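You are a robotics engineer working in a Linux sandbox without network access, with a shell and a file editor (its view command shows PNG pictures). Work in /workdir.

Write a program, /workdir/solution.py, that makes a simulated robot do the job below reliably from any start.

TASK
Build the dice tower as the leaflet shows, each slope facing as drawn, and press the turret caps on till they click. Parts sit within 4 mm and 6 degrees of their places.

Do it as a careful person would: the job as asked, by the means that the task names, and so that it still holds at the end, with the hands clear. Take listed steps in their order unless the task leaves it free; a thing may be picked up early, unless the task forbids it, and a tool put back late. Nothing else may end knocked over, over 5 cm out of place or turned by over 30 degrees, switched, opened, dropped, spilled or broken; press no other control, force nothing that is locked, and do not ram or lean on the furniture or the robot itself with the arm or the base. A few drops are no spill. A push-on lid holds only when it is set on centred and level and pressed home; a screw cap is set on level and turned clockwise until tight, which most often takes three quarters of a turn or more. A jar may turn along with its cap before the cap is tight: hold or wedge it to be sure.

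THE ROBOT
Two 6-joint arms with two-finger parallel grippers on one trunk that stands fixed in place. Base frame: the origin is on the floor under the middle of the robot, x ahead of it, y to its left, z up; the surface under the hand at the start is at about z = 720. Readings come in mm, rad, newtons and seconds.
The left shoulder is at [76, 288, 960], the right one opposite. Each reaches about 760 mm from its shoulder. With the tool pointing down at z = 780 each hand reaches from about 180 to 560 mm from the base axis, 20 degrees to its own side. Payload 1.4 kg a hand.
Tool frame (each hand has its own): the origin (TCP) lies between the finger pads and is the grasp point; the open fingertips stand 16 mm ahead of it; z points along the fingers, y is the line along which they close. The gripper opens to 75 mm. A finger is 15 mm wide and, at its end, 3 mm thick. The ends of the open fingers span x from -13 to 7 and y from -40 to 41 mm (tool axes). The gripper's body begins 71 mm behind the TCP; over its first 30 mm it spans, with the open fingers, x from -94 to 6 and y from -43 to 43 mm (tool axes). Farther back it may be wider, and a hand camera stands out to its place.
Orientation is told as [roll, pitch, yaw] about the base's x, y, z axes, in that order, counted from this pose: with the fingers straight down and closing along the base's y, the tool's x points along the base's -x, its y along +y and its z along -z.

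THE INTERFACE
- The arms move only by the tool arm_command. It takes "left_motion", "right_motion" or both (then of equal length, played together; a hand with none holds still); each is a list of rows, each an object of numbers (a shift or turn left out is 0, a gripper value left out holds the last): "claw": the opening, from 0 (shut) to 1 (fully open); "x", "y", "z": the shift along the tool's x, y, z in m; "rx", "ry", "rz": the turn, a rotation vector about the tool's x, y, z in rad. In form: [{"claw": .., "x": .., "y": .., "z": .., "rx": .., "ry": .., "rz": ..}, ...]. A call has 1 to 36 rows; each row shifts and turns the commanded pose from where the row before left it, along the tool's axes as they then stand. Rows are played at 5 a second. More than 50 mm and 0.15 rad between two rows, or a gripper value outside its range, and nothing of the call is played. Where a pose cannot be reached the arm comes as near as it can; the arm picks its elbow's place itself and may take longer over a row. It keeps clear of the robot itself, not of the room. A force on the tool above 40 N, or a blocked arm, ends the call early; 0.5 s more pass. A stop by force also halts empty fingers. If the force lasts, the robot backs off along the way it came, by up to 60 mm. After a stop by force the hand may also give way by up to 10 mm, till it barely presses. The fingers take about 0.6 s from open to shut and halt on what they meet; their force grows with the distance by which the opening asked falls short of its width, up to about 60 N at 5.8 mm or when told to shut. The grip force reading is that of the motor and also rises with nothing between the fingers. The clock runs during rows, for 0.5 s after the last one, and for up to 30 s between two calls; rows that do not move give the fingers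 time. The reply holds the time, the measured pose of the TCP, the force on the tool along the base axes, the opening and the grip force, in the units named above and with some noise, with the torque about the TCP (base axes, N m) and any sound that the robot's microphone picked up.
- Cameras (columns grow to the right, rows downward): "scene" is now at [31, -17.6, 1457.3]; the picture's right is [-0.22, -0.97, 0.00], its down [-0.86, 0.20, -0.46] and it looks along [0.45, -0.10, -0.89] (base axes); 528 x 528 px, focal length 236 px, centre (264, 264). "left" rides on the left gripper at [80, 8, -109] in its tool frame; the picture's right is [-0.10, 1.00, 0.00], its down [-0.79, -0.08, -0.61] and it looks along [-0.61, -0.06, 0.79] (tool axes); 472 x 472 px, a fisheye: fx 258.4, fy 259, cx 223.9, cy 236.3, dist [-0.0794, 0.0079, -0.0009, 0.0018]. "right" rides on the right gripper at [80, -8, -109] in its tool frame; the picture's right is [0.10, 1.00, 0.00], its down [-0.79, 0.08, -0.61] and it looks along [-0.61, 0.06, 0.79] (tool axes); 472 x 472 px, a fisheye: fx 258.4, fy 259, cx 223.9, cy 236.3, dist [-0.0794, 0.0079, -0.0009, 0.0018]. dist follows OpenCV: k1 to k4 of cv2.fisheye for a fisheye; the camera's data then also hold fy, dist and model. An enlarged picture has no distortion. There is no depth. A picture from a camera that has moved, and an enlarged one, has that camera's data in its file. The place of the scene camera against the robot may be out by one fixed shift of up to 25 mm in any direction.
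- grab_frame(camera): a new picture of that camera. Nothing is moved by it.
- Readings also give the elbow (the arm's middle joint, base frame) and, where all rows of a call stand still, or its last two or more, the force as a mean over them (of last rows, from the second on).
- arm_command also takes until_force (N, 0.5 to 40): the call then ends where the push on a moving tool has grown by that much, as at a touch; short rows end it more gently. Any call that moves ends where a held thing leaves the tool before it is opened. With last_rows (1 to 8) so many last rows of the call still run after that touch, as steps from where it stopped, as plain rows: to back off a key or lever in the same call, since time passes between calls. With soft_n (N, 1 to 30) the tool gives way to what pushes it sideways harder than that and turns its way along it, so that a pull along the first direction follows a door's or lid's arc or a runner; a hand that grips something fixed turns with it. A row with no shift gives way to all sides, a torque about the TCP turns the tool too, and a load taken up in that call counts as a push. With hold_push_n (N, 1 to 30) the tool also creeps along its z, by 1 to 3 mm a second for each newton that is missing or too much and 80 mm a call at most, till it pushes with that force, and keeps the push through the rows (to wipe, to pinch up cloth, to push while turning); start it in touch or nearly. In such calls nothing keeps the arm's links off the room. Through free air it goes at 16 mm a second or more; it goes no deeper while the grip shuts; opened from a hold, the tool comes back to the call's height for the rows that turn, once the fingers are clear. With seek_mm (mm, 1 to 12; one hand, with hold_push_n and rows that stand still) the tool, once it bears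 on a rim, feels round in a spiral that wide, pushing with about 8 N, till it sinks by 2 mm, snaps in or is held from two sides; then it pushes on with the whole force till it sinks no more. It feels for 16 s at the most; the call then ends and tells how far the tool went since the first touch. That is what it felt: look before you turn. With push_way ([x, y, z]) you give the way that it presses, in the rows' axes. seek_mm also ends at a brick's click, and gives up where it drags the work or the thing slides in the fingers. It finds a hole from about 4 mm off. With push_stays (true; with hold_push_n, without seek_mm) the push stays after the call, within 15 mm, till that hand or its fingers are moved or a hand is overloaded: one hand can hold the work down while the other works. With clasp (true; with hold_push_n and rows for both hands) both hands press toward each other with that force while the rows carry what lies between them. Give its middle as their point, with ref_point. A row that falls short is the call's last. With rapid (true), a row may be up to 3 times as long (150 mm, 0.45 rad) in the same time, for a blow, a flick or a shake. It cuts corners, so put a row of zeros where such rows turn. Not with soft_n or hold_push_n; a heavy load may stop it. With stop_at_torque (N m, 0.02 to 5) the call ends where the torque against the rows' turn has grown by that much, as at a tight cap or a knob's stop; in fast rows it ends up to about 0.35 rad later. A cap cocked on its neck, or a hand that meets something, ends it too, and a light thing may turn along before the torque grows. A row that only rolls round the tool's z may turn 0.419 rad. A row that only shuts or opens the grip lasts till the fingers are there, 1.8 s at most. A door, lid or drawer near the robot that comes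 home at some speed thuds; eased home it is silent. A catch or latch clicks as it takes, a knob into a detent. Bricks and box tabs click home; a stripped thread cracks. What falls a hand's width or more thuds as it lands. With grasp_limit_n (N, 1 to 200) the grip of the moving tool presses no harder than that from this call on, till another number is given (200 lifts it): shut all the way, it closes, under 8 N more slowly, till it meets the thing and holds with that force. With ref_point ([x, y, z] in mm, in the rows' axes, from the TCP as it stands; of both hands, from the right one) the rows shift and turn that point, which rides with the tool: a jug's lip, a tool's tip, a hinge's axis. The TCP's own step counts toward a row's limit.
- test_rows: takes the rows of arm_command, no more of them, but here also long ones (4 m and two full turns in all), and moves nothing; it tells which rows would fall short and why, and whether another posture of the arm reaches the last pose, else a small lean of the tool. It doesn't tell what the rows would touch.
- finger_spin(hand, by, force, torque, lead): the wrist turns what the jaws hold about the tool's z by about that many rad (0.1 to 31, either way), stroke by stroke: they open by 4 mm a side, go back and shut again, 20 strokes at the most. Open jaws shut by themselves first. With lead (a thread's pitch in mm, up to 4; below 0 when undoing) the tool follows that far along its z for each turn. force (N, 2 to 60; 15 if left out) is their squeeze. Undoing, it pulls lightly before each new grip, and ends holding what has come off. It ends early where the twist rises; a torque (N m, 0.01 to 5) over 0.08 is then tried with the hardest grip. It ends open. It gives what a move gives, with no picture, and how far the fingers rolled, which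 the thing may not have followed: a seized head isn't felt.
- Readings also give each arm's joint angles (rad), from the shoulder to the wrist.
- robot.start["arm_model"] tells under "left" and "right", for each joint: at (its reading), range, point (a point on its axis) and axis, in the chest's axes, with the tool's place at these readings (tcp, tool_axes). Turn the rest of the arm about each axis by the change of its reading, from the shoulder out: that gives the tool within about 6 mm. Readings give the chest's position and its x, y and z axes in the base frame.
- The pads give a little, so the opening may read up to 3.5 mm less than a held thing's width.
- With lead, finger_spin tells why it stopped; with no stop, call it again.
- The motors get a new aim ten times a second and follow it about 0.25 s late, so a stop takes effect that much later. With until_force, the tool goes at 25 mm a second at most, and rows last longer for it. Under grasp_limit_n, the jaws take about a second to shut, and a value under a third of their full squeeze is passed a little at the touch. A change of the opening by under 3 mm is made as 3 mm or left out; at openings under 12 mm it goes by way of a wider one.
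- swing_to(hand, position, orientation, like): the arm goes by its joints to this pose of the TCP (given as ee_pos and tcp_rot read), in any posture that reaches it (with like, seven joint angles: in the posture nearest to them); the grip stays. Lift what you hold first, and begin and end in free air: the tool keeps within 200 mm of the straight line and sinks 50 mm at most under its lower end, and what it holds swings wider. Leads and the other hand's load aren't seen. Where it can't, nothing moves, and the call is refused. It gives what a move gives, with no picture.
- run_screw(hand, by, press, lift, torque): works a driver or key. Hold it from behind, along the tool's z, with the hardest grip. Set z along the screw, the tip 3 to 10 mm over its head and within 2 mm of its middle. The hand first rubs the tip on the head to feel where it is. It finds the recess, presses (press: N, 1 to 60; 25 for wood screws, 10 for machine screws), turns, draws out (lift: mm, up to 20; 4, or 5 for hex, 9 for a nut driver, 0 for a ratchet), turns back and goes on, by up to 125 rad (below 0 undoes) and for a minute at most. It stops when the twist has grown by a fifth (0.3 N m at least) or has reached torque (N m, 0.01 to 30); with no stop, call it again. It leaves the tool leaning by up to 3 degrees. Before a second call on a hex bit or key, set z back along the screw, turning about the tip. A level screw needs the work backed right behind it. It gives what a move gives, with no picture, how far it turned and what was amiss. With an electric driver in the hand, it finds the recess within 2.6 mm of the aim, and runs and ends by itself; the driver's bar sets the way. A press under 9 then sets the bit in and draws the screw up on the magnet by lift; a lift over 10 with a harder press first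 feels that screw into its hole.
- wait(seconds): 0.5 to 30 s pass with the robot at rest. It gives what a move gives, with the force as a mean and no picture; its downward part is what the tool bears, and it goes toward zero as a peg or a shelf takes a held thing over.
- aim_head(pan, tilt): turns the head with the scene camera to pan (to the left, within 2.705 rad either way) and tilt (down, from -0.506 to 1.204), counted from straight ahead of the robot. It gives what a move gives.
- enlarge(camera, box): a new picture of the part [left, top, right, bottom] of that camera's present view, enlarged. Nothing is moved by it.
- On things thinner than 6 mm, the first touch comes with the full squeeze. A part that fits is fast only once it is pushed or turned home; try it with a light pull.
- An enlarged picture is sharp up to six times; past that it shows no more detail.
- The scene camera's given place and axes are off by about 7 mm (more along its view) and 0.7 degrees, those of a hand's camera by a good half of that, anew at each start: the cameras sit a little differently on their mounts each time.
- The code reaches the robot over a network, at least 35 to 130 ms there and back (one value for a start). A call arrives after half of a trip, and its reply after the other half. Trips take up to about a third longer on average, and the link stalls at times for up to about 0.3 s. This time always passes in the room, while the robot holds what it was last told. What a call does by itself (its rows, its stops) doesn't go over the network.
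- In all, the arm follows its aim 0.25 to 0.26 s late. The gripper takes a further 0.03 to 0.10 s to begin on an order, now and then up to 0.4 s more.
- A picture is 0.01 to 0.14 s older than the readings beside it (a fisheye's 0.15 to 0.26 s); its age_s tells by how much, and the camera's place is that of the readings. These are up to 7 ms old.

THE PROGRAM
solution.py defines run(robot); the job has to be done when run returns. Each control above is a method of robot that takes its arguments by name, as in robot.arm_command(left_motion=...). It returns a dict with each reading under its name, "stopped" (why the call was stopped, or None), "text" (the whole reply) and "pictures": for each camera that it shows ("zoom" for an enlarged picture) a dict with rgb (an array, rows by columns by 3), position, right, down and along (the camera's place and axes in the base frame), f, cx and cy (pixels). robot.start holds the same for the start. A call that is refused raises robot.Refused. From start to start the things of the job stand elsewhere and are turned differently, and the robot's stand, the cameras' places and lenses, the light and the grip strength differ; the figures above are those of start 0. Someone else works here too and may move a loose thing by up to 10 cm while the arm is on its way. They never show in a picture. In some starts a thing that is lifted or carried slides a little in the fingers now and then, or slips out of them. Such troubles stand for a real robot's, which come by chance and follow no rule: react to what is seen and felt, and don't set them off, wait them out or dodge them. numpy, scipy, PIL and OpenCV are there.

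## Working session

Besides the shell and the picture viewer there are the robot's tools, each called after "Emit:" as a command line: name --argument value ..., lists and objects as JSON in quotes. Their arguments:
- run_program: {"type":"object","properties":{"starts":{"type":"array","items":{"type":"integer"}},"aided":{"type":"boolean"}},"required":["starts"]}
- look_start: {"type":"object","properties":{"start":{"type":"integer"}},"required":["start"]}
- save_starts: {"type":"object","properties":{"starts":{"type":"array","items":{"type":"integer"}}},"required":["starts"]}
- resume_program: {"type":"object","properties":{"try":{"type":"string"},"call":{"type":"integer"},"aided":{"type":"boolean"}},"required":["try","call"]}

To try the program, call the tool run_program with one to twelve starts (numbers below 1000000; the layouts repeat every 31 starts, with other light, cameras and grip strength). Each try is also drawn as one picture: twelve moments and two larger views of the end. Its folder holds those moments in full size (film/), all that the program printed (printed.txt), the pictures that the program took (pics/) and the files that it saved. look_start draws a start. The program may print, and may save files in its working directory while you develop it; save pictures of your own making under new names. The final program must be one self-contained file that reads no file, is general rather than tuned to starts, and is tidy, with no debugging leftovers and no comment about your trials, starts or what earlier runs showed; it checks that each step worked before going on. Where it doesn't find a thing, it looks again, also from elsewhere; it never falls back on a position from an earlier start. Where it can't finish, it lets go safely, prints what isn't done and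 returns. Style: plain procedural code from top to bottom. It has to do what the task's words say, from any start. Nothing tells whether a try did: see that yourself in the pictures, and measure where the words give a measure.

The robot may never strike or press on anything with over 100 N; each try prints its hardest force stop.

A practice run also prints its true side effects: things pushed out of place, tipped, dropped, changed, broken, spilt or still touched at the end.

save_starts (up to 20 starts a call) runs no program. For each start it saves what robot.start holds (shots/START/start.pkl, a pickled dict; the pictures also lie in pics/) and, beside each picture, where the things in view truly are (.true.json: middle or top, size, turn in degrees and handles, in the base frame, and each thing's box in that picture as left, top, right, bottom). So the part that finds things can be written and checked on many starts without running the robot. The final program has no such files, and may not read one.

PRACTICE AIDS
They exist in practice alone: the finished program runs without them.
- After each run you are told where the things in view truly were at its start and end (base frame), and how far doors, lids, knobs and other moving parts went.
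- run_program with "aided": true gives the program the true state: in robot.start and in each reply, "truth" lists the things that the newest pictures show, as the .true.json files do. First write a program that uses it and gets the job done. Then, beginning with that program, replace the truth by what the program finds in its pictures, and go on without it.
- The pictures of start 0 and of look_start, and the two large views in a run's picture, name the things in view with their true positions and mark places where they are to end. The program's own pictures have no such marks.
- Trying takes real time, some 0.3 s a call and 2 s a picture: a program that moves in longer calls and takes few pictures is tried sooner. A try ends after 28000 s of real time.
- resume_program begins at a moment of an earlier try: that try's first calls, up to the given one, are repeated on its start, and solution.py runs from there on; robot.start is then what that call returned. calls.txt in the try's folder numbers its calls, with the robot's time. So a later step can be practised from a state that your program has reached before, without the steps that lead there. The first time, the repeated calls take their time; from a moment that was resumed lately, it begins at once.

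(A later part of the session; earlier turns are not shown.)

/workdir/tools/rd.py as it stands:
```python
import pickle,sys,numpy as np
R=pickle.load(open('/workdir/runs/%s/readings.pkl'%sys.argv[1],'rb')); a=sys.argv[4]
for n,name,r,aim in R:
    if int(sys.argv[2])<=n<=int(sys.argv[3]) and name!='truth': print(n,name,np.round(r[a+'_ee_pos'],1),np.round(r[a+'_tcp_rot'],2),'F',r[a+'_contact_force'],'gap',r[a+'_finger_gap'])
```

Emit:
run_program --starts '[1,3,4,6,7,9,10,11,13,14]' --aided true

```text
start 1: the program ran to its end; ended at 1727 s after 787 calls; force stops 1, the hardest at 40 N; side effects: none; picture: runs/049_start1/film.png
truly, at the start (base frame, mm): dice tower base middle [590.0, -96.0, 792.0], turned -87.0 degrees; dice ramp middle [419.0, -78.0, 742.0], turned 4.0 degrees; dice chute middle [575.0, 413.0, 742.0], turned 43.0 degrees; dice chute middle [344.0, -202.0, 742.0], turned 55.0 degrees; corner post middle [366.0, -332.0, 813.0], turned -100.0 degrees; corner post middle [356.0, -386.0, 813.0], turned -100.0 degrees; corner post middle [346.0, -440.0, 813.0], turned -100.0 degrees; corner post middle [337.0, -495.0, 813.0], turned -100.0 degrees; wall panel middle [543.0, -364.0, 794.0], turned -10.0 degrees; wall panel middle [524.0, -472.0, 794.0], turned -10.0 degrees; gate panel middle [514.0, -526.0, 794.0], turned -10.0 degrees; window panel middle [533.0, -418.0, 794.0], turned -10.0 degrees; tower crown middle [585.0, 124.0, 741.0], turned -104.0 degrees; end fence middle [423.0, -383.0, 745.0], turned -100.0 degrees; turret cap middle [313.0, 14.0, 731.0], turned -174.0 degrees; turret cap middle [420.0, 189.0, 739.0], turned 144.0 degrees
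truly, at the end (base frame, mm): dice tower base middle [436.0, -64.0, 792.0], turned -13.0 degrees; dice ramp middle [465.0, 261.0, 750.0], turned -27.0 degrees; dice chute middle [575.0, 413.0, 742.0], turned 43.0 degrees; dice chute middle [344.0, -202.0, 742.0], turned 55.0 degrees; corner post middle [429.0, -16.0, 813.0], turned -13.0 degrees; corner post middle [342.0, 4.0, 813.0], turned -13.0 degrees; corner post middle [409.0, -104.0, 813.0], turned -103.0 degrees; corner post middle [321.0, -84.0, 813.0], turned -13.0 degrees; wall panel middle [638.0, -251.0, 722.0], turned -90.0 degrees; wall panel middle [386.0, -7.0, 809.0], turned -12.0 degrees; gate panel middle [420.0, -60.0, 809.0], turned -103.0 degrees; window panel middle [365.0, -94.0, 809.0], turned -14.0 degrees; tower crown middle [585.0, 124.0, 741.0], turned -104.0 degrees; end fence middle [423.0, -383.0, 745.0], turned -100.0 degrees; turret cap middle [445.0, -246.0, 728.0], turned 93.0 degrees; turret cap middle [418.0, 187.0, 739.0], turned -126.0 degrees
Trying again: the right arm did not get there (forced: the held thing left the tool).
Trying again: the wall is not where it was.
Trying again: no way to take the wall.
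Trying again: no way to take the wall.
Trying again: no way to take the wall.
Trying again: no way to take the wall.
Trying again: no way to take the wall.
Trying again: no way to take the wall.
Trying again: no way to take the wall.
skipping no way to take the wall
Trying again: the right arm did not get there (forced: the held thing left the tool).
Trying again: the right arm did not get there (stopped in row 10 (right hand): the force on the tool passed its limit at 40 N (the readings are from after the stop); the commanded pose is now the measured one).
The tower is built.
calls 787 sim 1727.2 real 3606 cpu 542

start 3: the program ran to its end; ended at 1528 s after 783 calls; force stops 0; side effects: none; picture: runs/049_start3/film.png
truly, at the start (base frame, mm): dice tower base middle [431.0, -51.0, 792.0], turned 171.0 degrees; dice ramp middle [489.0, 98.0, 742.0], turned 140.0 degrees; dice chute middle [418.0, 221.0, 750.0], turned 60.0 degrees; dice chute middle [250.0, 351.0, 750.0], turned -113.0 degrees; corner post middle [250.0, -245.0, 814.0], turned -96.0 degrees; corner post middle [243.0, -310.0, 813.0], turned -96.0 degrees; corner post middle [238.0, -364.0, 813.0], turned -96.0 degrees; corner post middle [233.0, -419.0, 813.0], turned -96.0 degrees; wall panel middle [428.0, -272.0, 794.0], turned -6.0 degrees; wall panel middle [417.0, -382.0, 794.0], turned -6.0 degrees; gate panel middle [412.0, -437.0, 794.0], turned -6.0 degrees; window panel middle [423.0, -327.0, 794.0], turned -6.0 degrees; tower crown middle [511.0, 455.0, 738.0], turned 30.0 degrees; end fence middle [310.0, -301.0, 745.0], turned -96.0 degrees; turret cap middle [360.0, 73.0, 731.0], turned 127.0 degrees; turret cap middle [375.0, 337.0, 743.0], turned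 -90.0 degrees
truly, at the end (base frame, mm): dice tower base middle [416.0, -77.0, 792.0], turned -11.0 degrees; dice ramp middle [489.0, 98.0, 742.0], turned 140.0 degrees; dice chute middle [418.0, 221.0, 750.0], turned 60.0 degrees; dice chute middle [250.0, 351.0, 750.0], turned -113.0 degrees; corner post middle [408.0, -30.0, 813.0], turned -102.0 degrees; corner post middle [319.0, -13.0, 813.0], turned -101.0 degrees; corner post middle [391.0, -118.0, 813.0], turned -9.0 degrees; corner post middle [302.0, -101.0, 813.0], turned -101.0 degrees; wall panel middle [311.0, -57.0, 809.0], turned -102.0 degrees; wall panel middle [364.0, -22.0, 809.0], turned -11.0 degrees; gate panel middle [399.0, -75.0, 809.0], turned 78.0 degrees; window panel middle [346.0, -110.0, 809.0], turned 169.0 degrees; tower crown middle [511.0, 455.0, 738.0], turned 30.0 degrees; end fence middle [309.0, -301.0, 745.0], turned -96.0 degrees; turret cap middle [360.0, 73.0, 731.0], turned 127.0 degrees; turret cap middle [375.0, 337.0, 743.0], turned -90.0 degrees
Trying again: the right arm did not get there (forced: the held thing left the tool).
Trying again: the right arm did not get there (forced: the held thing left the tool).
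The tower is built.
calls 783 sim 1528.4 real 3544 cpu 525

start 4: the program ran to its end; ended at 3367 s after 1087 calls; force stops 2, the hardest at 40 N; side effects: none; picture: runs/049_start4/film.png
truly, at the start (base frame, mm): dice tower base middle [434.0, -51.0, 792.0], turned -158.0 degrees; dice ramp middle [248.0, 14.0, 742.0], turned 90.0 degrees; dice chute middle [236.0, 390.0, 750.0], turned 147.0 degrees; dice chute middle [536.0, 117.0, 742.0], turned -56.0 degrees; corner post middle [254.0, -259.0, 813.0], turned -93.0 degrees; corner post middle [251.0, -314.0, 813.0], turned -93.0 degrees; corner post middle [248.0, -369.0, 813.0], turned -93.0 degrees; corner post middle [245.0, -424.0, 813.0], turned -93.0 degrees; wall panel middle [434.0, -270.0, 794.0], turned -3.0 degrees; wall panel middle [427.0, -379.0, 794.0], turned -3.0 degrees; gate panel middle [424.0, -434.0, 794.0], turned -3.0 degrees; window panel middle [431.0, -325.0, 794.0], turned -3.0 degrees; tower crown middle [288.0, 184.0, 741.0], turned -83.0 degrees; end fence middle [317.0, -303.0, 745.0], turned -93.0 degrees; turret cap middle [434.0, 109.0, 731.0], turned 99.0 degrees; turret cap middle [364.0, 324.0, 743.0], turned -93.0 degrees
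truly, at the end (base frame, mm): dice tower base middle [436.0, -112.0, 792.0], turned -15.0 degrees; dice ramp middle [248.0, 14.0, 742.0], turned 90.0 degrees; dice chute middle [236.0, 390.0, 750.0], turned 147.0 degrees; dice chute middle [536.0, 117.0, 742.0], turned -56.0 degrees; corner post middle [431.0, -64.0, 813.0], turned -105.0 degrees; corner post middle [344.0, -41.0, 813.0], turned -15.0 degrees; corner post middle [408.0, -151.0, 813.0], turned -104.0 degrees; corner post middle [321.0, -128.0, 813.0], turned -105.0 degrees; wall panel middle [333.0, -84.0, 809.0], turned 76.0 degrees; wall panel middle [387.0, -53.0, 809.0], turned -15.0 degrees; gate panel middle [786.0, -263.0, 722.0], turned -19.0 degrees; window panel middle [561.0, -296.0, 727.0], turned -56.0 degrees; tower crown middle [288.0, 184.0, 741.0], turned -83.0 degrees; end fence middle [337.0, -286.0, 745.0], turned -93.0 degrees; turret cap middle [434.0, 109.0, 731.0], turned 99.0 degrees; turret cap middle [364.0, 324.0, 743.0], turned -93.0 degrees
Trying again: the right arm did not get there (forced: the held thing left the tool).
Trying again: the wall is not where it was.
Trying again: the window is not where it was.
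Trying again: the window is not where it seemed to be.
Trying again: the window is not where it was.
Trying again: the window is not where it seemed to be.
Trying again: the window is not where it seemed to be.
Trying again: the window is not where it was.
Trying again: the window is not where it was.
Trying again: the window is not where it was.
skipping the window is not where it was
Trying again: the gate is not where it was.
Trying again: the right arm did not get there (stopped in row 14 (right hand): the force on the tool passed its limit at 40 N (the readings are from after the stop); the commanded pose is now the measured one).
Trying again: the right arm did not get there (stopped in row 27 (right hand): the force on the tool passed its limit at 40 N (the readings are from after the stop); the commanded pose is now the measured one).
Trying again: no way to take the gate.
Trying again: the gate is not where it seemed to be.
Trying again: the gate is not where it seemed to be.
Trying again: the gate is not where it seemed to be.
Trying again: the gate is not where it seemed to be.
skipping no progress
The tower is built.
calls 1087 sim 3367.4 real 9531 cpu 4387

start 6: the program ran to its end; ended at 1614 s after 758 calls; force stops 0; side effects: none; picture: runs/049_start6/film.png
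truly, at the start (base frame, mm): dice tower base middle [492.0, -99.0, 792.0], turned -91.0 degrees; dice ramp middle [436.0, 371.0, 750.0], turned 132.0 degrees; dice chute middle [435.0, 173.0, 750.0], turned 96.0 degrees; dice chute middle [354.0, -160.0, 742.0], turned 0.0 degrees; corner post middle [312.0, -303.0, 813.0], turned -93.0 degrees; corner post middle [309.0, -357.0, 813.0], turned -93.0 degrees; corner post middle [307.0, -412.0, 813.0], turned -93.0 degrees; corner post middle [304.0, -467.0, 813.0], turned -93.0 degrees; wall panel middle [492.0, -312.0, 794.0], turned -3.0 degrees; wall panel middle [486.0, -422.0, 794.0], turned -3.0 degrees; gate panel middle [484.0, -477.0, 794.0], turned -3.0 degrees; window panel middle [489.0, -367.0, 794.0], turned -3.0 degrees; tower crown middle [562.0, 186.0, 741.0], turned -159.0 degrees; end fence middle [375.0, -346.0, 745.0], turned -93.0 degrees; turret cap middle [341.0, 407.0, 731.0], turned 101.0 degrees; turret cap middle [411.0, 245.0, 739.0], turned 79.0 degrees
truly, at the end (base frame, mm): dice tower base middle [398.0, -21.0, 792.0], turned -12.0 degrees; dice ramp middle [436.0, 371.0, 750.0], turned 132.0 degrees; dice chute middle [435.0, 173.0, 750.0], turned 96.0 degrees; dice chute middle [354.0, -160.0, 742.0], turned 0.0 degrees; corner post middle [392.0, 27.0, 813.0], turned -102.0 degrees; corner post middle [304.0, 46.0, 813.0], turned -12.0 degrees; corner post middle [372.0, -61.0, 813.0], turned -103.0 degrees; corner post middle [285.0, -42.0, 813.0], turned -102.0 degrees; wall panel middle [295.0, 3.0, 809.0], turned -102.0 degrees; wall panel middle [348.0, 36.0, 809.0], turned -12.0 degrees; gate panel middle [383.0, -17.0, 809.0], turned 78.0 degrees; window panel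 middle [329.0, -52.0, 809.0], turned 168.0 degrees; tower crown middle [562.0, 186.0, 741.0], turned -159.0 degrees; end fence middle [375.0, -346.0, 745.0], turned -93.0 degrees; turret cap middle [341.0, 407.0, 731.0], turned 101.0 degrees; turret cap middle [412.0, 248.0, 739.0], turned 73.0 degrees
Trying again: the right arm did not get there (forced: the held thing left the tool).
Trying again: the fingers have missed the wall.
Trying again: the right arm did not get there (stopped in row 8 (right hand): the held thing left the tool; the commanded pose is now the measured one).
Trying again: the right arm did not get there (forced: the held thing left the tool).
The tower is built.
calls 758 sim 1613.5 real 3870 cpu 684

start 7: the program ran to its end; ended at 1711 s after 786 calls; force stops 0; side effects: none; picture: runs/049_start7/film.png
truly, at the start (base frame, mm): dice tower base middle [492.0, -100.0, 792.0], turned -102.0 degrees; dice ramp middle [656.0, 363.0, 742.0], turned -65.0 degrees; dice chute middle [304.0, -37.0, 742.0], turned -129.0 degrees; dice chute middle [282.0, 100.0, 750.0], turned -115.0 degrees; corner post middle [307.0, -339.0, 813.0], turned -94.0 degrees; corner post middle [303.0, -394.0, 813.0], turned -94.0 degrees; corner post middle [300.0, -449.0, 813.0], turned -94.0 degrees; corner post middle [296.0, -503.0, 813.0], turned -94.0 degrees; wall panel middle [486.0, -350.0, 794.0], turned -4.0 degrees; wall panel middle [479.0, -460.0, 794.0], turned -4.0 degrees; gate panel middle [476.0, -515.0, 794.0], turned -4.0 degrees; window panel middle [483.0, -405.0, 794.0], turned -4.0 degrees; tower crown middle [547.0, 133.0, 741.0], turned 105.0 degrees; end fence middle [369.0, -383.0, 745.0], turned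 -94.0 degrees; turret cap middle [369.0, 335.0, 732.0], turned 13.0 degrees; turret cap middle [425.0, 237.0, 743.0], turned -90.0 degrees
truly, at the end (base frame, mm): dice tower base middle [419.0, -76.0, 792.0], turned -12.0 degrees; dice ramp middle [656.0, 363.0, 742.0], turned -65.0 degrees; dice chute middle [362.0, 211.0, 750.0], turned 112.0 degrees; dice chute middle [282.0, 100.0, 750.0], turned -115.0 degrees; corner post middle [412.0, -29.0, 813.0], turned 78.0 degrees; corner post middle [323.0, -11.0, 813.0], turned -12.0 degrees; corner post middle [393.0, -117.0, 813.0], turned -102.0 degrees; corner post middle [305.0, -99.0, 813.0], turned -101.0 degrees; wall panel middle [314.0, -54.0, 809.0], turned 78.0 degrees; wall panel middle [368.0, -20.0, 809.0], turned -11.0 degrees; gate panel middle [403.0, -72.0, 809.0], turned 78.0 degrees; window panel middle [348.0, -108.0, 809.0], turned -12.0 degrees; tower crown middle [548.0, 133.0, 741.0], turned 105.0 degrees; end fence middle [368.0, -382.0, 745.0], turned -94.0 degrees; turret cap middle [369.0, 335.0, 732.0], turned 13.0 degrees; turret cap middle [425.0, 237.0, 743.0], turned -90.0 degrees
Trying again: the right arm did not get there (forced: the held thing left the tool).
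Trying again: the right arm did not get there (forced: the held thing left the tool).
Trying again: the right arm did not get there (stopped in row 7 (right hand): the held thing left the tool; the commanded pose is now the measured one).
The tower is built.
calls 786 sim 1710.7 real 4225 cpu 789

start 9: the program ran to its end; ended at 1847 s after 651 calls; force stops 0; side effects: none; picture: runs/049_start9/film.png
truly, at the start (base frame, mm): dice tower base middle [539.0, 28.0, 792.0], turned 168.0 degrees; dice ramp middle [580.0, 504.0, 742.0], turned -74.0 degrees; dice chute middle [336.0, 35.0, 742.0], turned 39.0 degrees; dice chute middle [315.0, 375.0, 750.0], turned -140.0 degrees; corner post middle [337.0, -236.0, 813.0], turned -85.0 degrees; corner post middle [342.0, -290.0, 813.0], turned -85.0 degrees; corner post middle [347.0, -345.0, 813.0], turned -85.0 degrees; corner post middle [352.0, -400.0, 813.0], turned -85.0 degrees; wall panel middle [516.0, -219.0, 794.0], turned 5.0 degrees; wall panel middle [526.0, -329.0, 794.0], turned 5.0 degrees; gate panel middle [531.0, -384.0, 794.0], turned 5.0 degrees; window panel middle [521.0, -274.0, 794.0], turned 5.0 degrees; tower crown middle [510.0, 240.0, 741.0], turned -90.0 degrees; end fence middle [405.0, -270.0, 745.0], turned -85.0 degrees; turret cap middle [386.0, 187.0, 739.0], turned 87.0 degrees; turret cap middle [427.0, 343.0, 739.0], turned 97.0 degrees
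truly, at the end (base frame, mm): dice tower base middle [439.0, -67.0, 792.0], turned -10.0 degrees; dice ramp middle [580.0, 504.0, 742.0], turned -74.0 degrees; dice chute middle [395.0, 472.0, 742.0], turned -12.0 degrees; dice chute middle [315.0, 375.0, 750.0], turned -140.0 degrees; corner post middle [431.0, -20.0, 813.0], turned -12.0 degrees; corner post middle [342.0, -4.0, 813.0], turned -10.0 degrees; corner post middle [414.0, -108.0, 813.0], turned -99.0 degrees; corner post middle [326.0, -92.0, 813.0], turned -101.0 degrees; wall panel middle [387.0, -12.0, 809.0], turned -10.0 degrees; wall panel middle [678.0, -261.0, 722.0], turned 92.0 degrees; gate panel middle [422.0, -65.0, 809.0], turned 80.0 degrees; window panel middle [370.0, -101.0, 809.0], turned -10.0 degrees; tower crown middle [510.0, 240.0, 741.0], turned -90.0 degrees; end fence middle [405.0, -269.0, 745.0], turned -85.0 degrees; turret cap middle [386.0, 187.0, 739.0], turned 87.0 degrees; turret cap middle [427.0, 343.0, 739.0], turned 97.0 degrees
Trying again: the right arm did not get there (forced: the held thing left the tool).
Trying again: the wall is not where it seemed to be.
Trying again: the wall is not where it seemed to be.
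Trying again: the wall is not where it seemed to be.
Trying again: the wall is not where it seemed to be.
Trying again: no way to take the wall.
Trying again: the wall is not where it seemed to be.
Trying again: the wall is not where it seemed to be.
skipping the wall is not where it seemed to be
Trying again: the right arm did not get there (forced: the held thing left the tool).
The tower is built.
calls 651 sim 1846.8 real 6437 cpu 2255

start 10: the program ran to its end; ended at 1693 s after 755 calls; force stops 0; side effects: none; picture: runs/049_start10/film.png
truly, at the start (base frame, mm): dice tower base middle [583.0, -122.0, 792.0], turned -84.0 degrees; dice ramp middle [373.0, 223.0, 750.0], turned 110.0 degrees; dice chute middle [416.0, 346.0, 747.0], turned -128.0 degrees; dice chute middle [623.0, 217.0, 747.0], turned 80.0 degrees; corner post middle [367.0, -344.0, 813.0], turned -101.0 degrees; corner post middle [357.0, -398.0, 813.0], turned -101.0 degrees; corner post middle [346.0, -452.0, 813.0], turned -101.0 degrees; corner post middle [336.0, -506.0, 813.0], turned -101.0 degrees; wall panel middle [544.0, -378.0, 794.0], turned -11.0 degrees; wall panel middle [523.0, -486.0, 794.0], turned -11.0 degrees; gate panel middle [513.0, -540.0, 794.0], turned -11.0 degrees; window panel middle [533.0, -432.0, 794.0], turned -11.0 degrees; tower crown middle [391.0, -40.0, 733.0], turned 19.0 degrees; end fence middle [423.0, -396.0, 745.0], turned -101.0 degrees; turret cap middle [507.0, 23.0, 728.0], turned -175.0 degrees; turret cap middle [442.0, 139.0, 739.0], turned 84.0 degrees
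truly, at the end (base frame, mm): dice tower base middle [435.0, -85.0, 792.0], turned -12.0 degrees; dice ramp middle [373.0, 223.0, 750.0], turned 110.0 degrees; dice chute middle [416.0, 346.0, 747.0], turned -128.0 degrees; dice chute middle [623.0, 217.0, 747.0], turned 80.0 degrees; corner post middle [428.0, -37.0, 813.0], turned -12.0 degrees; corner post middle [340.0, -18.0, 813.0], turned -12.0 degrees; corner post middle [408.0, -125.0, 813.0], turned -102.0 degrees; corner post middle [321.0, -106.0, 813.0], turned -103.0 degrees; wall panel middle [330.0, -62.0, 809.0], turned -102.0 degrees; wall panel middle [383.0, -28.0, 809.0], turned -12.0 degrees; gate panel middle [419.0, -81.0, 809.0], turned 78.0 degrees; window panel middle [365.0, -116.0, 809.0], turned -13.0 degrees; tower crown middle [498.0, 231.0, 741.0], turned 81.0 degrees; end fence middle [422.0, -395.0, 745.0], turned -101.0 degrees; turret cap middle [507.0, 23.0, 728.0], turned -175.0 degrees; turret cap middle [441.0, 142.0, 739.0], turned 104.0 degrees
Trying again: the right arm did not get there (forced: the held thing left the tool).
Trying again: the right arm did not get there (forced: the held thing left the tool).
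The tower is built.
calls 755 sim 1692.9 real 3966 cpu 669

start 11: the program ran to its end; ended at 1383 s after 687 calls; force stops 0; side effects: none; picture: runs/049_start11/film.png
truly, at the start (base frame, mm): dice tower base middle [550.0, -40.0, 792.0], turned -16.0 degrees; dice ramp middle [348.0, 59.0, 742.0], turned 57.0 degrees; dice chute middle [340.0, 443.0, 747.0], turned 70.0 degrees; dice chute middle [368.0, 343.0, 750.0], turned -115.0 degrees; corner post middle [363.0, -229.0, 813.0], turned -101.0 degrees; corner post middle [352.0, -283.0, 813.0], turned -101.0 degrees; corner post middle [342.0, -337.0, 813.0], turned -101.0 degrees; corner post middle [331.0, -391.0, 813.0], turned -101.0 degrees; wall panel middle [540.0, -264.0, 794.0], turned -11.0 degrees; wall panel middle [518.0, -372.0, 794.0], turned -11.0 degrees; gate panel middle [508.0, -426.0, 794.0], turned -11.0 degrees; window panel middle [529.0, -318.0, 794.0], turned -11.0 degrees; tower crown middle [491.0, 176.0, 741.0], turned 79.0 degrees; end fence middle [419.0, -281.0, 745.0], turned -101.0 degrees; turret cap middle [636.0, 506.0, 731.0], turned 117.0 degrees; turret cap middle [479.0, 321.0, 739.0], turned 136.0 degrees
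truly, at the end (base frame, mm): dice tower base middle [472.0, -119.0, 792.0], turned -12.0 degrees; dice ramp middle [348.0, 59.0, 742.0], turned 57.0 degrees; dice chute middle [340.0, 443.0, 747.0], turned 70.0 degrees; dice chute middle [368.0, 343.0, 750.0], turned -115.0 degrees; corner post middle [465.0, -71.0, 813.0], turned -104.0 degrees; corner post middle [377.0, -52.0, 813.0], turned -12.0 degrees; corner post middle [446.0, -159.0, 813.0], turned -100.0 degrees; corner post middle [358.0, -140.0, 813.0], turned 77.0 degrees; wall panel middle [421.0, -62.0, 809.0], turned -11.0 degrees; wall panel middle [367.0, -96.0, 809.0], turned -103.0 degrees; gate panel middle [455.0, -115.0, 809.0], turned 78.0 degrees; window panel middle [402.0, -150.0, 809.0], turned -12.0 degrees; tower crown middle [491.0, 176.0, 741.0], turned 79.0 degrees; end fence middle [418.0, -280.0, 745.0], turned -101.0 degrees; turret cap middle [636.0, 506.0, 731.0], turned 117.0 degrees; turret cap middle [479.0, 321.0, 739.0], turned 136.0 degrees
Trying again: the right arm did not get there (forced: the held thing left the tool).
Trying again: the right arm did not get there (forced: the held thing left the tool).
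The tower is built.
calls 687 sim 1382.7 real 3427 cpu 594

start 13: the program ran to its end; ended at 1379 s after 729 calls; force stops 0; side effects: none; picture: runs/049_start13/film.png
truly, at the start (base frame, mm): dice tower base middle [537.0, -74.0, 792.0], turned 69.0 degrees; dice ramp middle [319.0, -153.0, 742.0], turned 80.0 degrees; dice chute middle [373.0, -35.0, 742.0], turned -71.0 degrees; dice chute middle [363.0, 320.0, 750.0], turned 35.0 degrees; corner post middle [296.0, -283.0, 813.0], turned -97.0 degrees; corner post middle [290.0, -338.0, 813.0], turned -97.0 degrees; corner post middle [283.0, -392.0, 813.0], turned -97.0 degrees; corner post middle [276.0, -447.0, 813.0], turned -97.0 degrees; wall panel middle [475.0, -305.0, 794.0], turned -7.0 degrees; wall panel middle [462.0, -414.0, 794.0], turned -7.0 degrees; gate panel middle [455.0, -469.0, 794.0], turned -7.0 degrees; window panel middle [468.0, -360.0, 794.0], turned -7.0 degrees; tower crown middle [558.0, 162.0, 741.0], turned 27.0 degrees; end fence middle [356.0, -331.0, 745.0], turned -97.0 degrees; turret cap middle [268.0, 7.0, 731.0], turned -121.0 degrees; turret cap middle [429.0, 227.0, 739.0], turned -129.0 degrees
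truly, at the end (base frame, mm): dice tower base middle [448.0, -99.0, 792.0], turned -13.0 degrees; dice ramp middle [471.0, 296.0, 750.0], turned 162.0 degrees; dice chute middle [394.0, 154.0, 750.0], turned -118.0 degrees; dice chute middle [363.0, 320.0, 750.0], turned 35.0 degrees; corner post middle [441.0, -52.0, 813.0], turned -104.0 degrees; corner post middle [354.0, -32.0, 813.0], turned -13.0 degrees; corner post middle [422.0, -140.0, 813.0], turned -101.0 degrees; corner post middle [334.0, -120.0, 813.0], turned -103.0 degrees; wall panel middle [397.0, -42.0, 809.0], turned -12.0 degrees; wall panel middle [344.0, -75.0, 809.0], turned 77.0 degrees; gate panel middle [431.0, -96.0, 809.0], turned 78.0 degrees; window panel middle [378.0, -130.0, 809.0], turned -13.0 degrees; tower crown middle [558.0, 162.0, 741.0], turned 27.0 degrees; end fence middle [356.0, -331.0, 745.0], turned -97.0 degrees; turret cap middle [268.0, 7.0, 731.0], turned -121.0 degrees; turret cap middle [431.0, 225.0, 739.0], turned -40.0 degrees
Trying again: the right arm did not get there (forced: the held thing left the tool).
Trying again: the right arm did not get there (forced: the held thing left the tool).
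The tower is built.
calls 729 sim 1378.9 real 3039 cpu 436

start 14: the program ran to its end; ended at 1935 s after 758 calls; force stops 0; side effects: none; picture: runs/049_start14/film.png
truly, at the start (base frame, mm): dice tower base middle [556.0, -45.0, 792.0], turned 42.0 degrees; dice ramp middle [348.0, -78.0, 742.0], turned 44.0 degrees; dice chute middle [630.0, 309.0, 747.0], turned -104.0 degrees; dice chute middle [338.0, 158.0, 750.0], turned 3.0 degrees; corner post middle [379.0, -274.0, 813.0], turned -102.0 degrees; corner post middle [367.0, -327.0, 813.0], turned -102.0 degrees; corner post middle [355.0, -381.0, 813.0], turned -102.0 degrees; corner post middle [343.0, -435.0, 813.0], turned -102.0 degrees; wall panel middle [555.0, -313.0, 794.0], turned -12.0 degrees; wall panel middle [531.0, -420.0, 794.0], turned -12.0 degrees; gate panel middle [519.0, -474.0, 794.0], turned -12.0 degrees; window panel middle [543.0, -366.0, 794.0], turned -12.0 degrees; tower crown middle [522.0, 198.0, 741.0], turned -90.0 degrees; end fence middle [434.0, -327.0, 745.0], turned -102.0 degrees; turret cap middle [296.0, 255.0, 731.0], turned 137.0 degrees; turret cap middle [461.0, 301.0, 739.0], turned 107.0 degrees
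truly, at the end (base frame, mm): dice tower base middle [458.0, -95.0, 792.0], turned -12.0 degrees; dice ramp middle [380.0, 423.0, 742.0], turned 173.0 degrees; dice chute middle [630.0, 309.0, 747.0], turned -104.0 degrees; dice chute middle [338.0, 158.0, 750.0], turned 3.0 degrees; corner post middle [451.0, -47.0, 813.0], turned -13.0 degrees; corner post middle [363.0, -28.0, 813.0], turned -12.0 degrees; corner post middle [432.0, -135.0, 813.0], turned -101.0 degrees; corner post middle [344.0, -117.0, 813.0], turned -12.0 degrees; wall panel middle [407.0, -38.0, 809.0], turned -11.0 degrees; wall panel middle [354.0, -72.0, 809.0], turned 77.0 degrees; gate panel middle [441.0, -92.0, 809.0], turned -102.0 degrees; window panel middle [388.0, -127.0, 809.0], turned 168.0 degrees; tower crown middle [522.0, 198.0, 741.0], turned -90.0 degrees; end fence middle [433.0, -327.0, 745.0], turned -102.0 degrees; turret cap middle [296.0, 255.0, 731.0], turned 137.0 degrees; turret cap middle [461.0, 301.0, 739.0], turned 107.0 degrees
Trying again: the right arm did not get there (forced: the held thing left the tool).
Trying again: the window is not where it was.
Trying again: the window is not where it seemed to be.
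Trying again: the window is not where it seemed to be.
Trying again: the window is not where it was.
Trying again: the window is not where it seemed to be.
Trying again: the right arm did not get there (forced: the held thing left the tool).
The tower is built.
calls 758 sim 1934.9 real 7514 cpu 3128
```

```bash
cd /workdir; for s in 1 4; do echo == $s; grep -n "FORCED\|RAISE" runs/049_start$s/trace.txt | grep -v Replan | cut -c1-150; done
```

```text
== 1
245: 355  621.8   FORCED DROP 7 5
246: 356  622.6   RAISE build_in Trouble('the right arm did not get there (forced: the held thing left the tool)') 
301: 424  799.9   RAISE take Trouble('the wall is not where it was') 
322: 440  844.6  RAISE do_step Trouble('no way to take the wall') 
336: 453  883.6  RAISE do_step Trouble('no way to take the wall') 
350: 465  916.9  RAISE do_step Trouble('no way to take the wall') 
364: 477  951.1  RAISE do_step Trouble('no way to take the wall') 
378: 487  981.7  RAISE do_step Trouble('no way to take the wall') 
391: 496 1011.1  RAISE do_step Trouble('no way to take the wall') 
404: 505 1040.0  RAISE do_step Trouble('no way to take the wall') 
417: 515 1071.6  RAISE do_step Trouble('no way to take the wall') 
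478: 585 1214.2   FORCED DROP 10 7
479: 586 1215.0   RAISE build_in Trouble('the right arm did not get there (forced: the held thing left the tool)') 
529: 635 1377.5   RAISE drag Trouble('the right arm did not get there (stopped in row 10 (right hand): the force on the tool passed its limit at 40 N 
== 4
233: 335  583.4   FORCED DROP 7 6
234: 336  584.2   RAISE build_in Trouble('the right arm did not get there (forced: the held thing left the tool)') 
304: 426  801.5   RAISE take Trouble('the wall is not where it was') 
408: 551 1125.8   RAISE take Trouble('the window is not where it was') 
423: 572 1229.5   RAISE look_closely Trouble('the window is not where it seemed to be') 
446: 597 1428.9   RAISE take Trouble('the window is not where it was') 
461: 619 1559.5   RAISE look_closely Trouble('the window is not where it seemed to be') 
476: 639 1706.4   RAISE look_closely Trouble('the window is not where it seemed to be') 
495: 659 1824.2   RAISE take Trouble('the window is not where it was') 
513: 674 1883.2   RAISE take Trouble('the window is not where it was') 
531: 691 1945.6   RAISE take Trouble('the window is not where it was') 
552: 711 2060.5   RAISE take Trouble('the window is not where it was') 
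564: 718 2078.7   RAISE take Trouble('the gate is not where it was') 
587: 737 2158.0   RAISE drag Trouble('the right arm did not get there (stopped in row 14 (right hand): the force on the tool passed its limit at 40 N 
675: 816 2424.4   RAISE drag Trouble('the right arm did not get there (stopped in row 27 (right hand): the force on the tool passed its limit at 40 N 
748: 862 2557.1  RAISE do_step Trouble('no way to take the gate') 
779: 895 2674.5   RAISE look_closely Trouble('the gate is not where it seemed to be') 
844: 948 2856.7   RAISE look_closely Trouble('the gate is not where it seemed to be') 
908: 999 3040.1   RAISE look_closely Trouble('the gate is not where it seemed to be') 
972:1052 3242.0   RAISE look_closely Trouble('the gate is not where it seemed to be') 
```

```bash
cd /workdir; cat src/5_room.py
```

```text
# ---------------------------------------------------------------- keeping clear

MARGIN = 28.0
LEVERS = np.array([500, 500, 420, 300, 240, 140])
FINGER = KINDS["finger_b"].model
FINGER_POINTS = np.vstack([FINGER.edges[::2], FINGER.spots[:90], FINGER.corners])
HAND_BALLS = np.array([(x, y, -86, 17) for x in np.linspace(-83, -7, 6) for y in np.linspace(-33, 33, 5)]
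                      + [(-84, y, -68, 12) for y in np.linspace(-33, 33, 5)]
                      + [(-44, 0, z, 37) for z in range(-125, -200, -24)]
                      + [(x, 0, -137, 17) for x in (0, 22, 44, 66)] + [(92, y, -125, 20) for y in (-9, 9)], float)
WRIST_BALLS = np.array([(-58, 0, 0, 44), (-82, 0, 0, 44), (-25, 0, -50, 36)], float)
FOREARM_BALLS = np.array([(0, 0, z, 48) for z in range(-250, 1, 50)], float)
HAND_OUTLINE = np.array([(x, 0, z, 1.0) for x, z in ((5.6, 16), (-5.3, 16), (-16.6, 4), (-97, -55), (102, -113))])
HEEL = np.array([(x, y, -57) for x in (-95, 6) for y in (-45, 0, 45)], float)


def finger_things(pose, gap):
    return [new_thing(kind, pose @ shift(0, side * gap / 2)) for kind, side in (("finger_a", -1), ("finger_b", 1))]


def arm_things(arm, joints=None):
    frames = arm_frames(arm, joints_now(arm) if joints is None else joints)
    return finger_things(frames[6], arm.gap) + [new_thing("hand", frames[6]), new_thing("wrist", frames[4])] + [
        new_thing("limb", frames[k] @ shift(0, 0, -250)) for k in (2, 3)]


def obstacles(arm):
    return [thing for thing in world.things if thing is not arm.held] + arm_things(other(arm))


def hand_balls(gap):
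    """Balls that stand for the hand, as rows of place and radius in the tool's frame."""
    finger = np.c_[FINGER_POINTS + (0, gap / 2, 0), np.zeros(len(FINGER_POINTS))]
    return np.vstack([finger, finger * (1, -1, 1, 1), HAND_BALLS])


def distances(points, things, limit):
    """How far the points are from the nearest of the things, up to a limit."""
    least = np.full(points.shape[:-1], float(limit))
    for thing in things:
        shape, berth = KINDS[thing.kind].model, KINDS[thing.kind].berth
        middle = moved(thing.pose, shape.middle)
        close = np.einsum("...i,...i->...", points - middle, points - middle) < (shape.radius + berth + limit) ** 2
        if close.any():
            least[close] = np.minimum(least[close], box_distances(points[close], thing.pose, shape.boxes) - berth)
    return least


def clearance(arm, joints, gap, things, carried=None, floor=True):
    """For each row of joint angles, how far the arm and what it carries stay from the things and the table."""
    frames, balls = arm_frames(arm, joints), hand_balls(gap)
    if carried is not None:
        shape = KINDS[carried.kind].model
        outside = moved(arm.grip, np.vstack([shape.spots[:120], shape.edges[::len(shape.edges) // 100 + 1]]))
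        balls = np.vstack([balls, np.c_[outside, np.zeros(len(outside))]])
    groups = (frames[6], balls), (frames[4], WRIST_BALLS), (frames[3], FOREARM_BALLS)
    points = np.concatenate([moved(frame, some[:, :3]) for frame, some in groups], -2)
    radii = np.concatenate([some[:, 3] for _, some in groups])
    room = points[..., 2] - ground(points, 6) + (1.5 if floor else 50)
    for some, limit in ((radii == 0, MARGIN + 5), (radii > 0, 110)):
        room[:, some] = np.minimum(room[:, some], distances(points[:, some], things, limit))
    camera = moved(inverse(frames[1]) @ frames[6], HAND_BALLS[-2:, :3])
    from_upper_arm = length(camera - camera.clip(0, LINKS[1][:3, 3])).min(-1) - 62
    return np.minimum((room - radii).min(-1), from_upper_arm)


def span(a, b):
    return length((a - b) * LEVERS)


def route(arm, goal):
    """Joint angles to go through, so that the arm comes to the goal by a short way with room to spare."""
    start, things = joints_now(arm), obstacles(arm)
    at_ends = clearance(arm, np.array([start, goal]), arm.gap, things, arm.held) - 2

    def free(a, b):
        steps = np.linspace(a, b, int(span(a, b) / 18) + 2)
        wanted = np.minimum(np.minimum(at_ends[0] + 0.1 * span(steps, start), at_ends[1] + 0.1 * span(steps, goal)), MARGIN)
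        return all((clearance(arm, steps[k::4], arm.gap, things, arm.held) >= wanted[k::4]).all()
                   for k in (2, 0, 1, 3) if k < len(steps))

    if free(start, goal):
        return [goal]
    trees, ways = [[(0.0, [start])], [(0.0, [goal])]], []
    for attempt in range(600):
        if len(ways) * attempt > 200:
            break
        share = np.clip(world.dice.uniform(-0.3, 1.3), 0, 1)
        via = start + share * (goal - start) + (world.dice.normal(size=6) * 30 - (0, 45, 20, 0, 0, 0)) * (1.5 + attempt / 40) / LEVERS
        via = np.clip(via, LOWEST + arm.offsets + 0.03, HIGHEST + arm.offsets - 0.03)
        if clearance(arm, via[None], arm.gap, things, arm.held)[0] < min(MARGIN, at_ends.min() + 5):
            continue
        reached = []
        for tree in trees:
            ranked = sorted(tree, key=lambda node: 0.6 * node[0] + span(node[1][-1], via))[:3]
            for cost, path in ranked:
                if free(path[-1], via):
                    tree.append((cost + span(path[-1], via) + 60, path + [via]))
                    reached.append(tree[-1])
                    break
        if len(reached) == 2:
            ways.append((reached[0][0] + reached[1][0], reached[0][1][1:-1] + reached[1][1][::-1]))
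    if not ways:
        raise Trouble(f"no free way for the {arm.name} arm")
    return min(ways, key=lambda way: way[0])[1]


def travel(arm, goal):
    stops = [joints_now(arm), *route(arm, goal)]
    follow(arm, np.vstack([swing(arm, a, b) for a, b in zip(stops, stops[1:])]))


def travel_to(arm, pose):
    """Travels to a pose of the tool, or to one close by."""
    goal = joints_near(arm, pose, joints_now(arm))
    if length(to_step(inverse(pose) @ tool_pose(arm, goal)) * (1, 1, 1, 60, 60, 60)) > 12:
        raise Trouble(f"the {arm.name} arm cannot reach so far")
    travel(arm, goal)


def park(arm):
    """Takes the arm out to its own side, where it hides nothing from the head."""
    rest = np.array([0.9 * arm.side, 0.3, 1.4, 1.3, 0, 0])
    if span(joints_now(arm), rest) > 60:
        travel(arm, rest)


def viewpoints(arm, point, nearest, farthest, things, room, around=1.3):
    """Joint angles that bring the point before the hand's camera with room around the arm, and the camera's places."""
    count, dice = 1200, world.dice
    toward = np.arctan2(*(point - arm.root[:3, 3])[1::-1])
    sight = turn(Z, toward + dice.uniform(-around, around, count)) @ turn(Y, dice.uniform(-1.35, -0.1, count)) @ DOWN
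    eyes = point - dice.uniform(nearest, farthest, (count, 1)) * sight[:, :3, 2]
    poses = sight @ turn(Z, dice.uniform(-0.8, 0.8, count)) @ turn(Y, 0.25)
    poses[:, :3, 3] = eyes - poses[:, :3, :3] @ arm.mount[:3, 3]
    joints = joints_for(arm, poses)
    i = np.flatnonzero(leeway(arm, joints) > 0.12)[:220]
    i = i[clearance(arm, joints[i], arm.gap, things, arm.held) > min(room, MARGIN)]
    i = i[(distances(moved(poses[i], HAND_BALLS[:, :3]), things, room + 40) - HAND_BALLS[:, 3]).min(-1) > room]
    return joints[i], eyes[i]


def share_in_sight(eyes, points, things):
    """For each eye, the share of the points that none of the things hide."""
    pairs = np.repeat(eyes, len(points), 0), np.tile(points, (len(eyes), 1))
    clear = np.ones(len(pairs[0]), bool)
    for thing in things:
        clear[clear] = ~hidden(KINDS[thing.kind].model.solids, *(moved(inverse(thing.pose), ends[clear]) for ends in pairs))
    return clear.reshape(len(eyes), len(points)).mean(1)
```

```bash
cd /workdir; tools/s 049_start1 356 441 190 | grep -v "back_off\|route\|line_up\|let_go\|search_table" | sed 's/ q\[.*//' | uniq | head -50; echo; tools/s 049_start1 625 640 190 | grep -v "back_off\|route\|let_go\|search_table" | sed 's/ q\[.*//'| uniq; python3 tools/rd.py 049_start1 630 636 right
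```

```text
 356 622.6 RAISE build_in Trouble('the right arm did not get there (forced: the held thing left the tool)') 
 356 622.6 survey 
 363 627.7 do_step 7
 363 627.7 = plan_hop right grasp[20 -0 118 4] T[528 -473 852 40] place[376 -5 743 -13] T[391 -8 867 40] 1
 363 627.7 take right wall@[513 -471 728 -10 0] 4 T[528 -473 852 40] 
 367 664.5 = look_at_part True q 0.81 [3.9 -2.9 3.2][-0.6 -0.3 0.1] tilt 0.6 vs truth [-6.9 -1.0 3.7]
 370 668.1 = look_at_part True q 0.82 [0.2 0.9 -0.0][0.0 0.1 0.1] tilt 0.6 vs truth [-6.7 -0.1 3.7]
 373 672.3 = look_at_part True q 0.77 [-0.4 -0.9 -0.1][-0.0 -0.1 -0.5] tilt 0.6 vs truth [-7.2 -1.0 3.5]
 380 683.1 = find_in_fingers True q 0.77 grip [91.5 -0.1 87.0 0.2 -140.1 -0.1] vs truth [-6.3 -0.6 3.5]
 380 683.1 build_in right place[376 -5 743 -13] T[391 -8 867 40] 
 382 690.9 = find_in_fingers True q 0.77 grip [91.7 -0.3 87.2 0.0 -139.9 -0.2] vs truth [-8.4 0.3 0.2]
 382 690.9 post_watch right step7 
 383 699.0 hover_at right step7 156 1.30 
 386 699.0 = work 90/635 d [0.1 -0.2 0.3][-0.0 -0.2 -0.2] in base [-1.1 47.1 201.8 -0.1 0.1 -0.2] vs truth [-8.4 -0.1 0.6]
 390 702.5 = work 88/641 d [-0.1 0.1 0.1][0.1 0.1 -0.0] in base [2.1 45.5 183.3 0.3 -0.2 -0.2] vs truth [-8.9 1.4 0.3]
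 391 705.6 = enter True h 147.7
 391 705.6 lower_to right step7 143 
 392 707.2 = lower_to True h 142.6
 392 707.2 hover_at right step7 135 0.60 
 395 707.2 = work 89/650 d [-0.1 -0.1 -0.2][-0.0 0.0 0.0] in base [-0.8 46.5 165.6 0.0 0.1 -0.1] vs truth [-8.9 0.5 0.4]
 401 713.8 = work 90/672 d [-0.0 0.2 0.1][0.1 -0.1 0.0] in base [0.6 45.0 160.3 -0.6 0.0 -0.3] vs truth [-9.2 1.0 0.8]
 402 717.0 = enter True h 130.7
 402 717.0 lower_to right step7 0 
 409 732.1 = lower_to True h -0.8
 410 733.7 = push_on [0.0 0.0 -6.0] z 867.9 F[0.3 0.5 3.6] h -1.5
 413 739.5 check_seat right wall@[375 -3 742 -13 0] step7 
 416 739.5 = work 88/386 d [0.9 -0.6 1.6][-0.0 -0.3 -0.1] in base [0.4 45.2 23.4 -0.1 -0.3 0.1] vs truth [-10.7 2.1 1.6]
 416 739.5 = check_seat True 89/370
 416 739.5 do_step 8
 416 739.5 look_closely wall@[582 -507 769 134 68] 
 419 754.6 RAISE do_step Replan() 
 419 754.6 do_step 8
 419 754.6 = plan_hop right grasp[-25 -1 21 22] T[495 -446 768 56] place[529 -431 765 -10] T[495 -446 768 56] 1
 419 754.6 take right wall@[529 -431 765 -10 90] 21.87 T[495 -446 768 56] 
 424 799.9 = look_at_part False q 0.29 [0.0 0.0 0.0][0.0 0.0 0.0] tilt 90.0 vs truth [-120.2 -245.4 42.9]
 424 799.9 RAISE take Trouble('the wall is not where it was') 
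 425 803.8 survey 
 433 814.1 do_step 8
 433 814.1 look_closely wall@[512 -408 762 -10 90] 
 436 827.7 RAISE do_step Replan() 
 436 827.7 do_step 8
 436 827.7 = plan_hop right grasp[-25 -1 67 17] T[473 -462 770 56] place[514 -399 767 -8] T[473 -462 770 56] 1
 436 827.7 take right wall@[514 -399 767 -8 93] 17.25 T[473 -462 770 56] 
 440 844.6 = look_at_part True q 0.18 [49.2 157.9 -45.8][1.0 -8.2 97.0] tilt 89.3 vs truth [-7.9 7.7 -0.4]
 440 844.6 RAISE take Replan() 
 440 844.6 do_step 8
 440 844.6 = plan_hop None wall@[564 -241 722 88 90]
 440 844.6 RAISE do_step Trouble('no way to take the wall') 

 627 1354.4 = look_at_part True q 0.86 [1.2 1.6 11.2][0.2 2.9 -1.3] tilt 92.8 vs truth [-6.3 -0.7 3.0]
 627 1354.4 RAISE do_step Replan() 
 627 1354.4 do_step 10
 627 1354.4 = plan_hop None gate@[581 -426 733 105 93]
 627 1354.4 = plan_hop right grasp[29 -0 15 20] T[207 -648 726 57] place[207 -678 722 105] T[207 -648 726 57] 1
 627 1354.4 drag gate@[581 -426 733 105 93] right T[616 -389 746 34] 
 631 1369.8 = look_at_part True q 0.84 [-0.1 -0.4 -0.5][0.0 0.2 -0.1] tilt 92.9 vs truth [-6.4 -1.1 2.3]
 632 1372.3 = line_up 1.29 in 0
 634 1376.6 !! {'stopped': 'stopped in row 10 (right hand): the force on the tool passed its limit at 40 N (the readings are from after the stop); the commanded pose is now the measured one'
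 635 1377.5 RAISE drag Trouble('the right arm did not get there (stopped in row 10 (right hand): the force on the tool passed its limit at 40 N (the readings are from after the stop); the co
 636 1379.3 survey 
630 swing_to [ 624.2 -397.4  799.7] [ 0.03 -0.64 -0.23] F [0.7, 0.9, 0.0] gap 0.0
632 arm_command [ 623.9 -398.5  756.9] [ 0.03 -0.64 -0.23] F [0.2, 0.1, 0.3] gap 0.0
633 arm_command [ 628.  -398.2  754.7] [ 0.03 -0.66 -0.23] F [0.7, -0.2, 1.2] gap 0.0
634 arm_command [ 639.8 -450.7  749.9] [ 0.04 -0.66 -0.23] F [1.1, -0.7, 2.1] gap 0.0
635 swing_to [ 639.4 -451.3  750.2] [ 0.04 -0.66 -0.23] F [-2.0, 1.1, 2.9] gap 0.0
636 arm_command [ 638.5 -451.2  774.4] [ 0.04 -0.66 -0.23] F [1.5, -0.8, -0.2] gap 0.0
```

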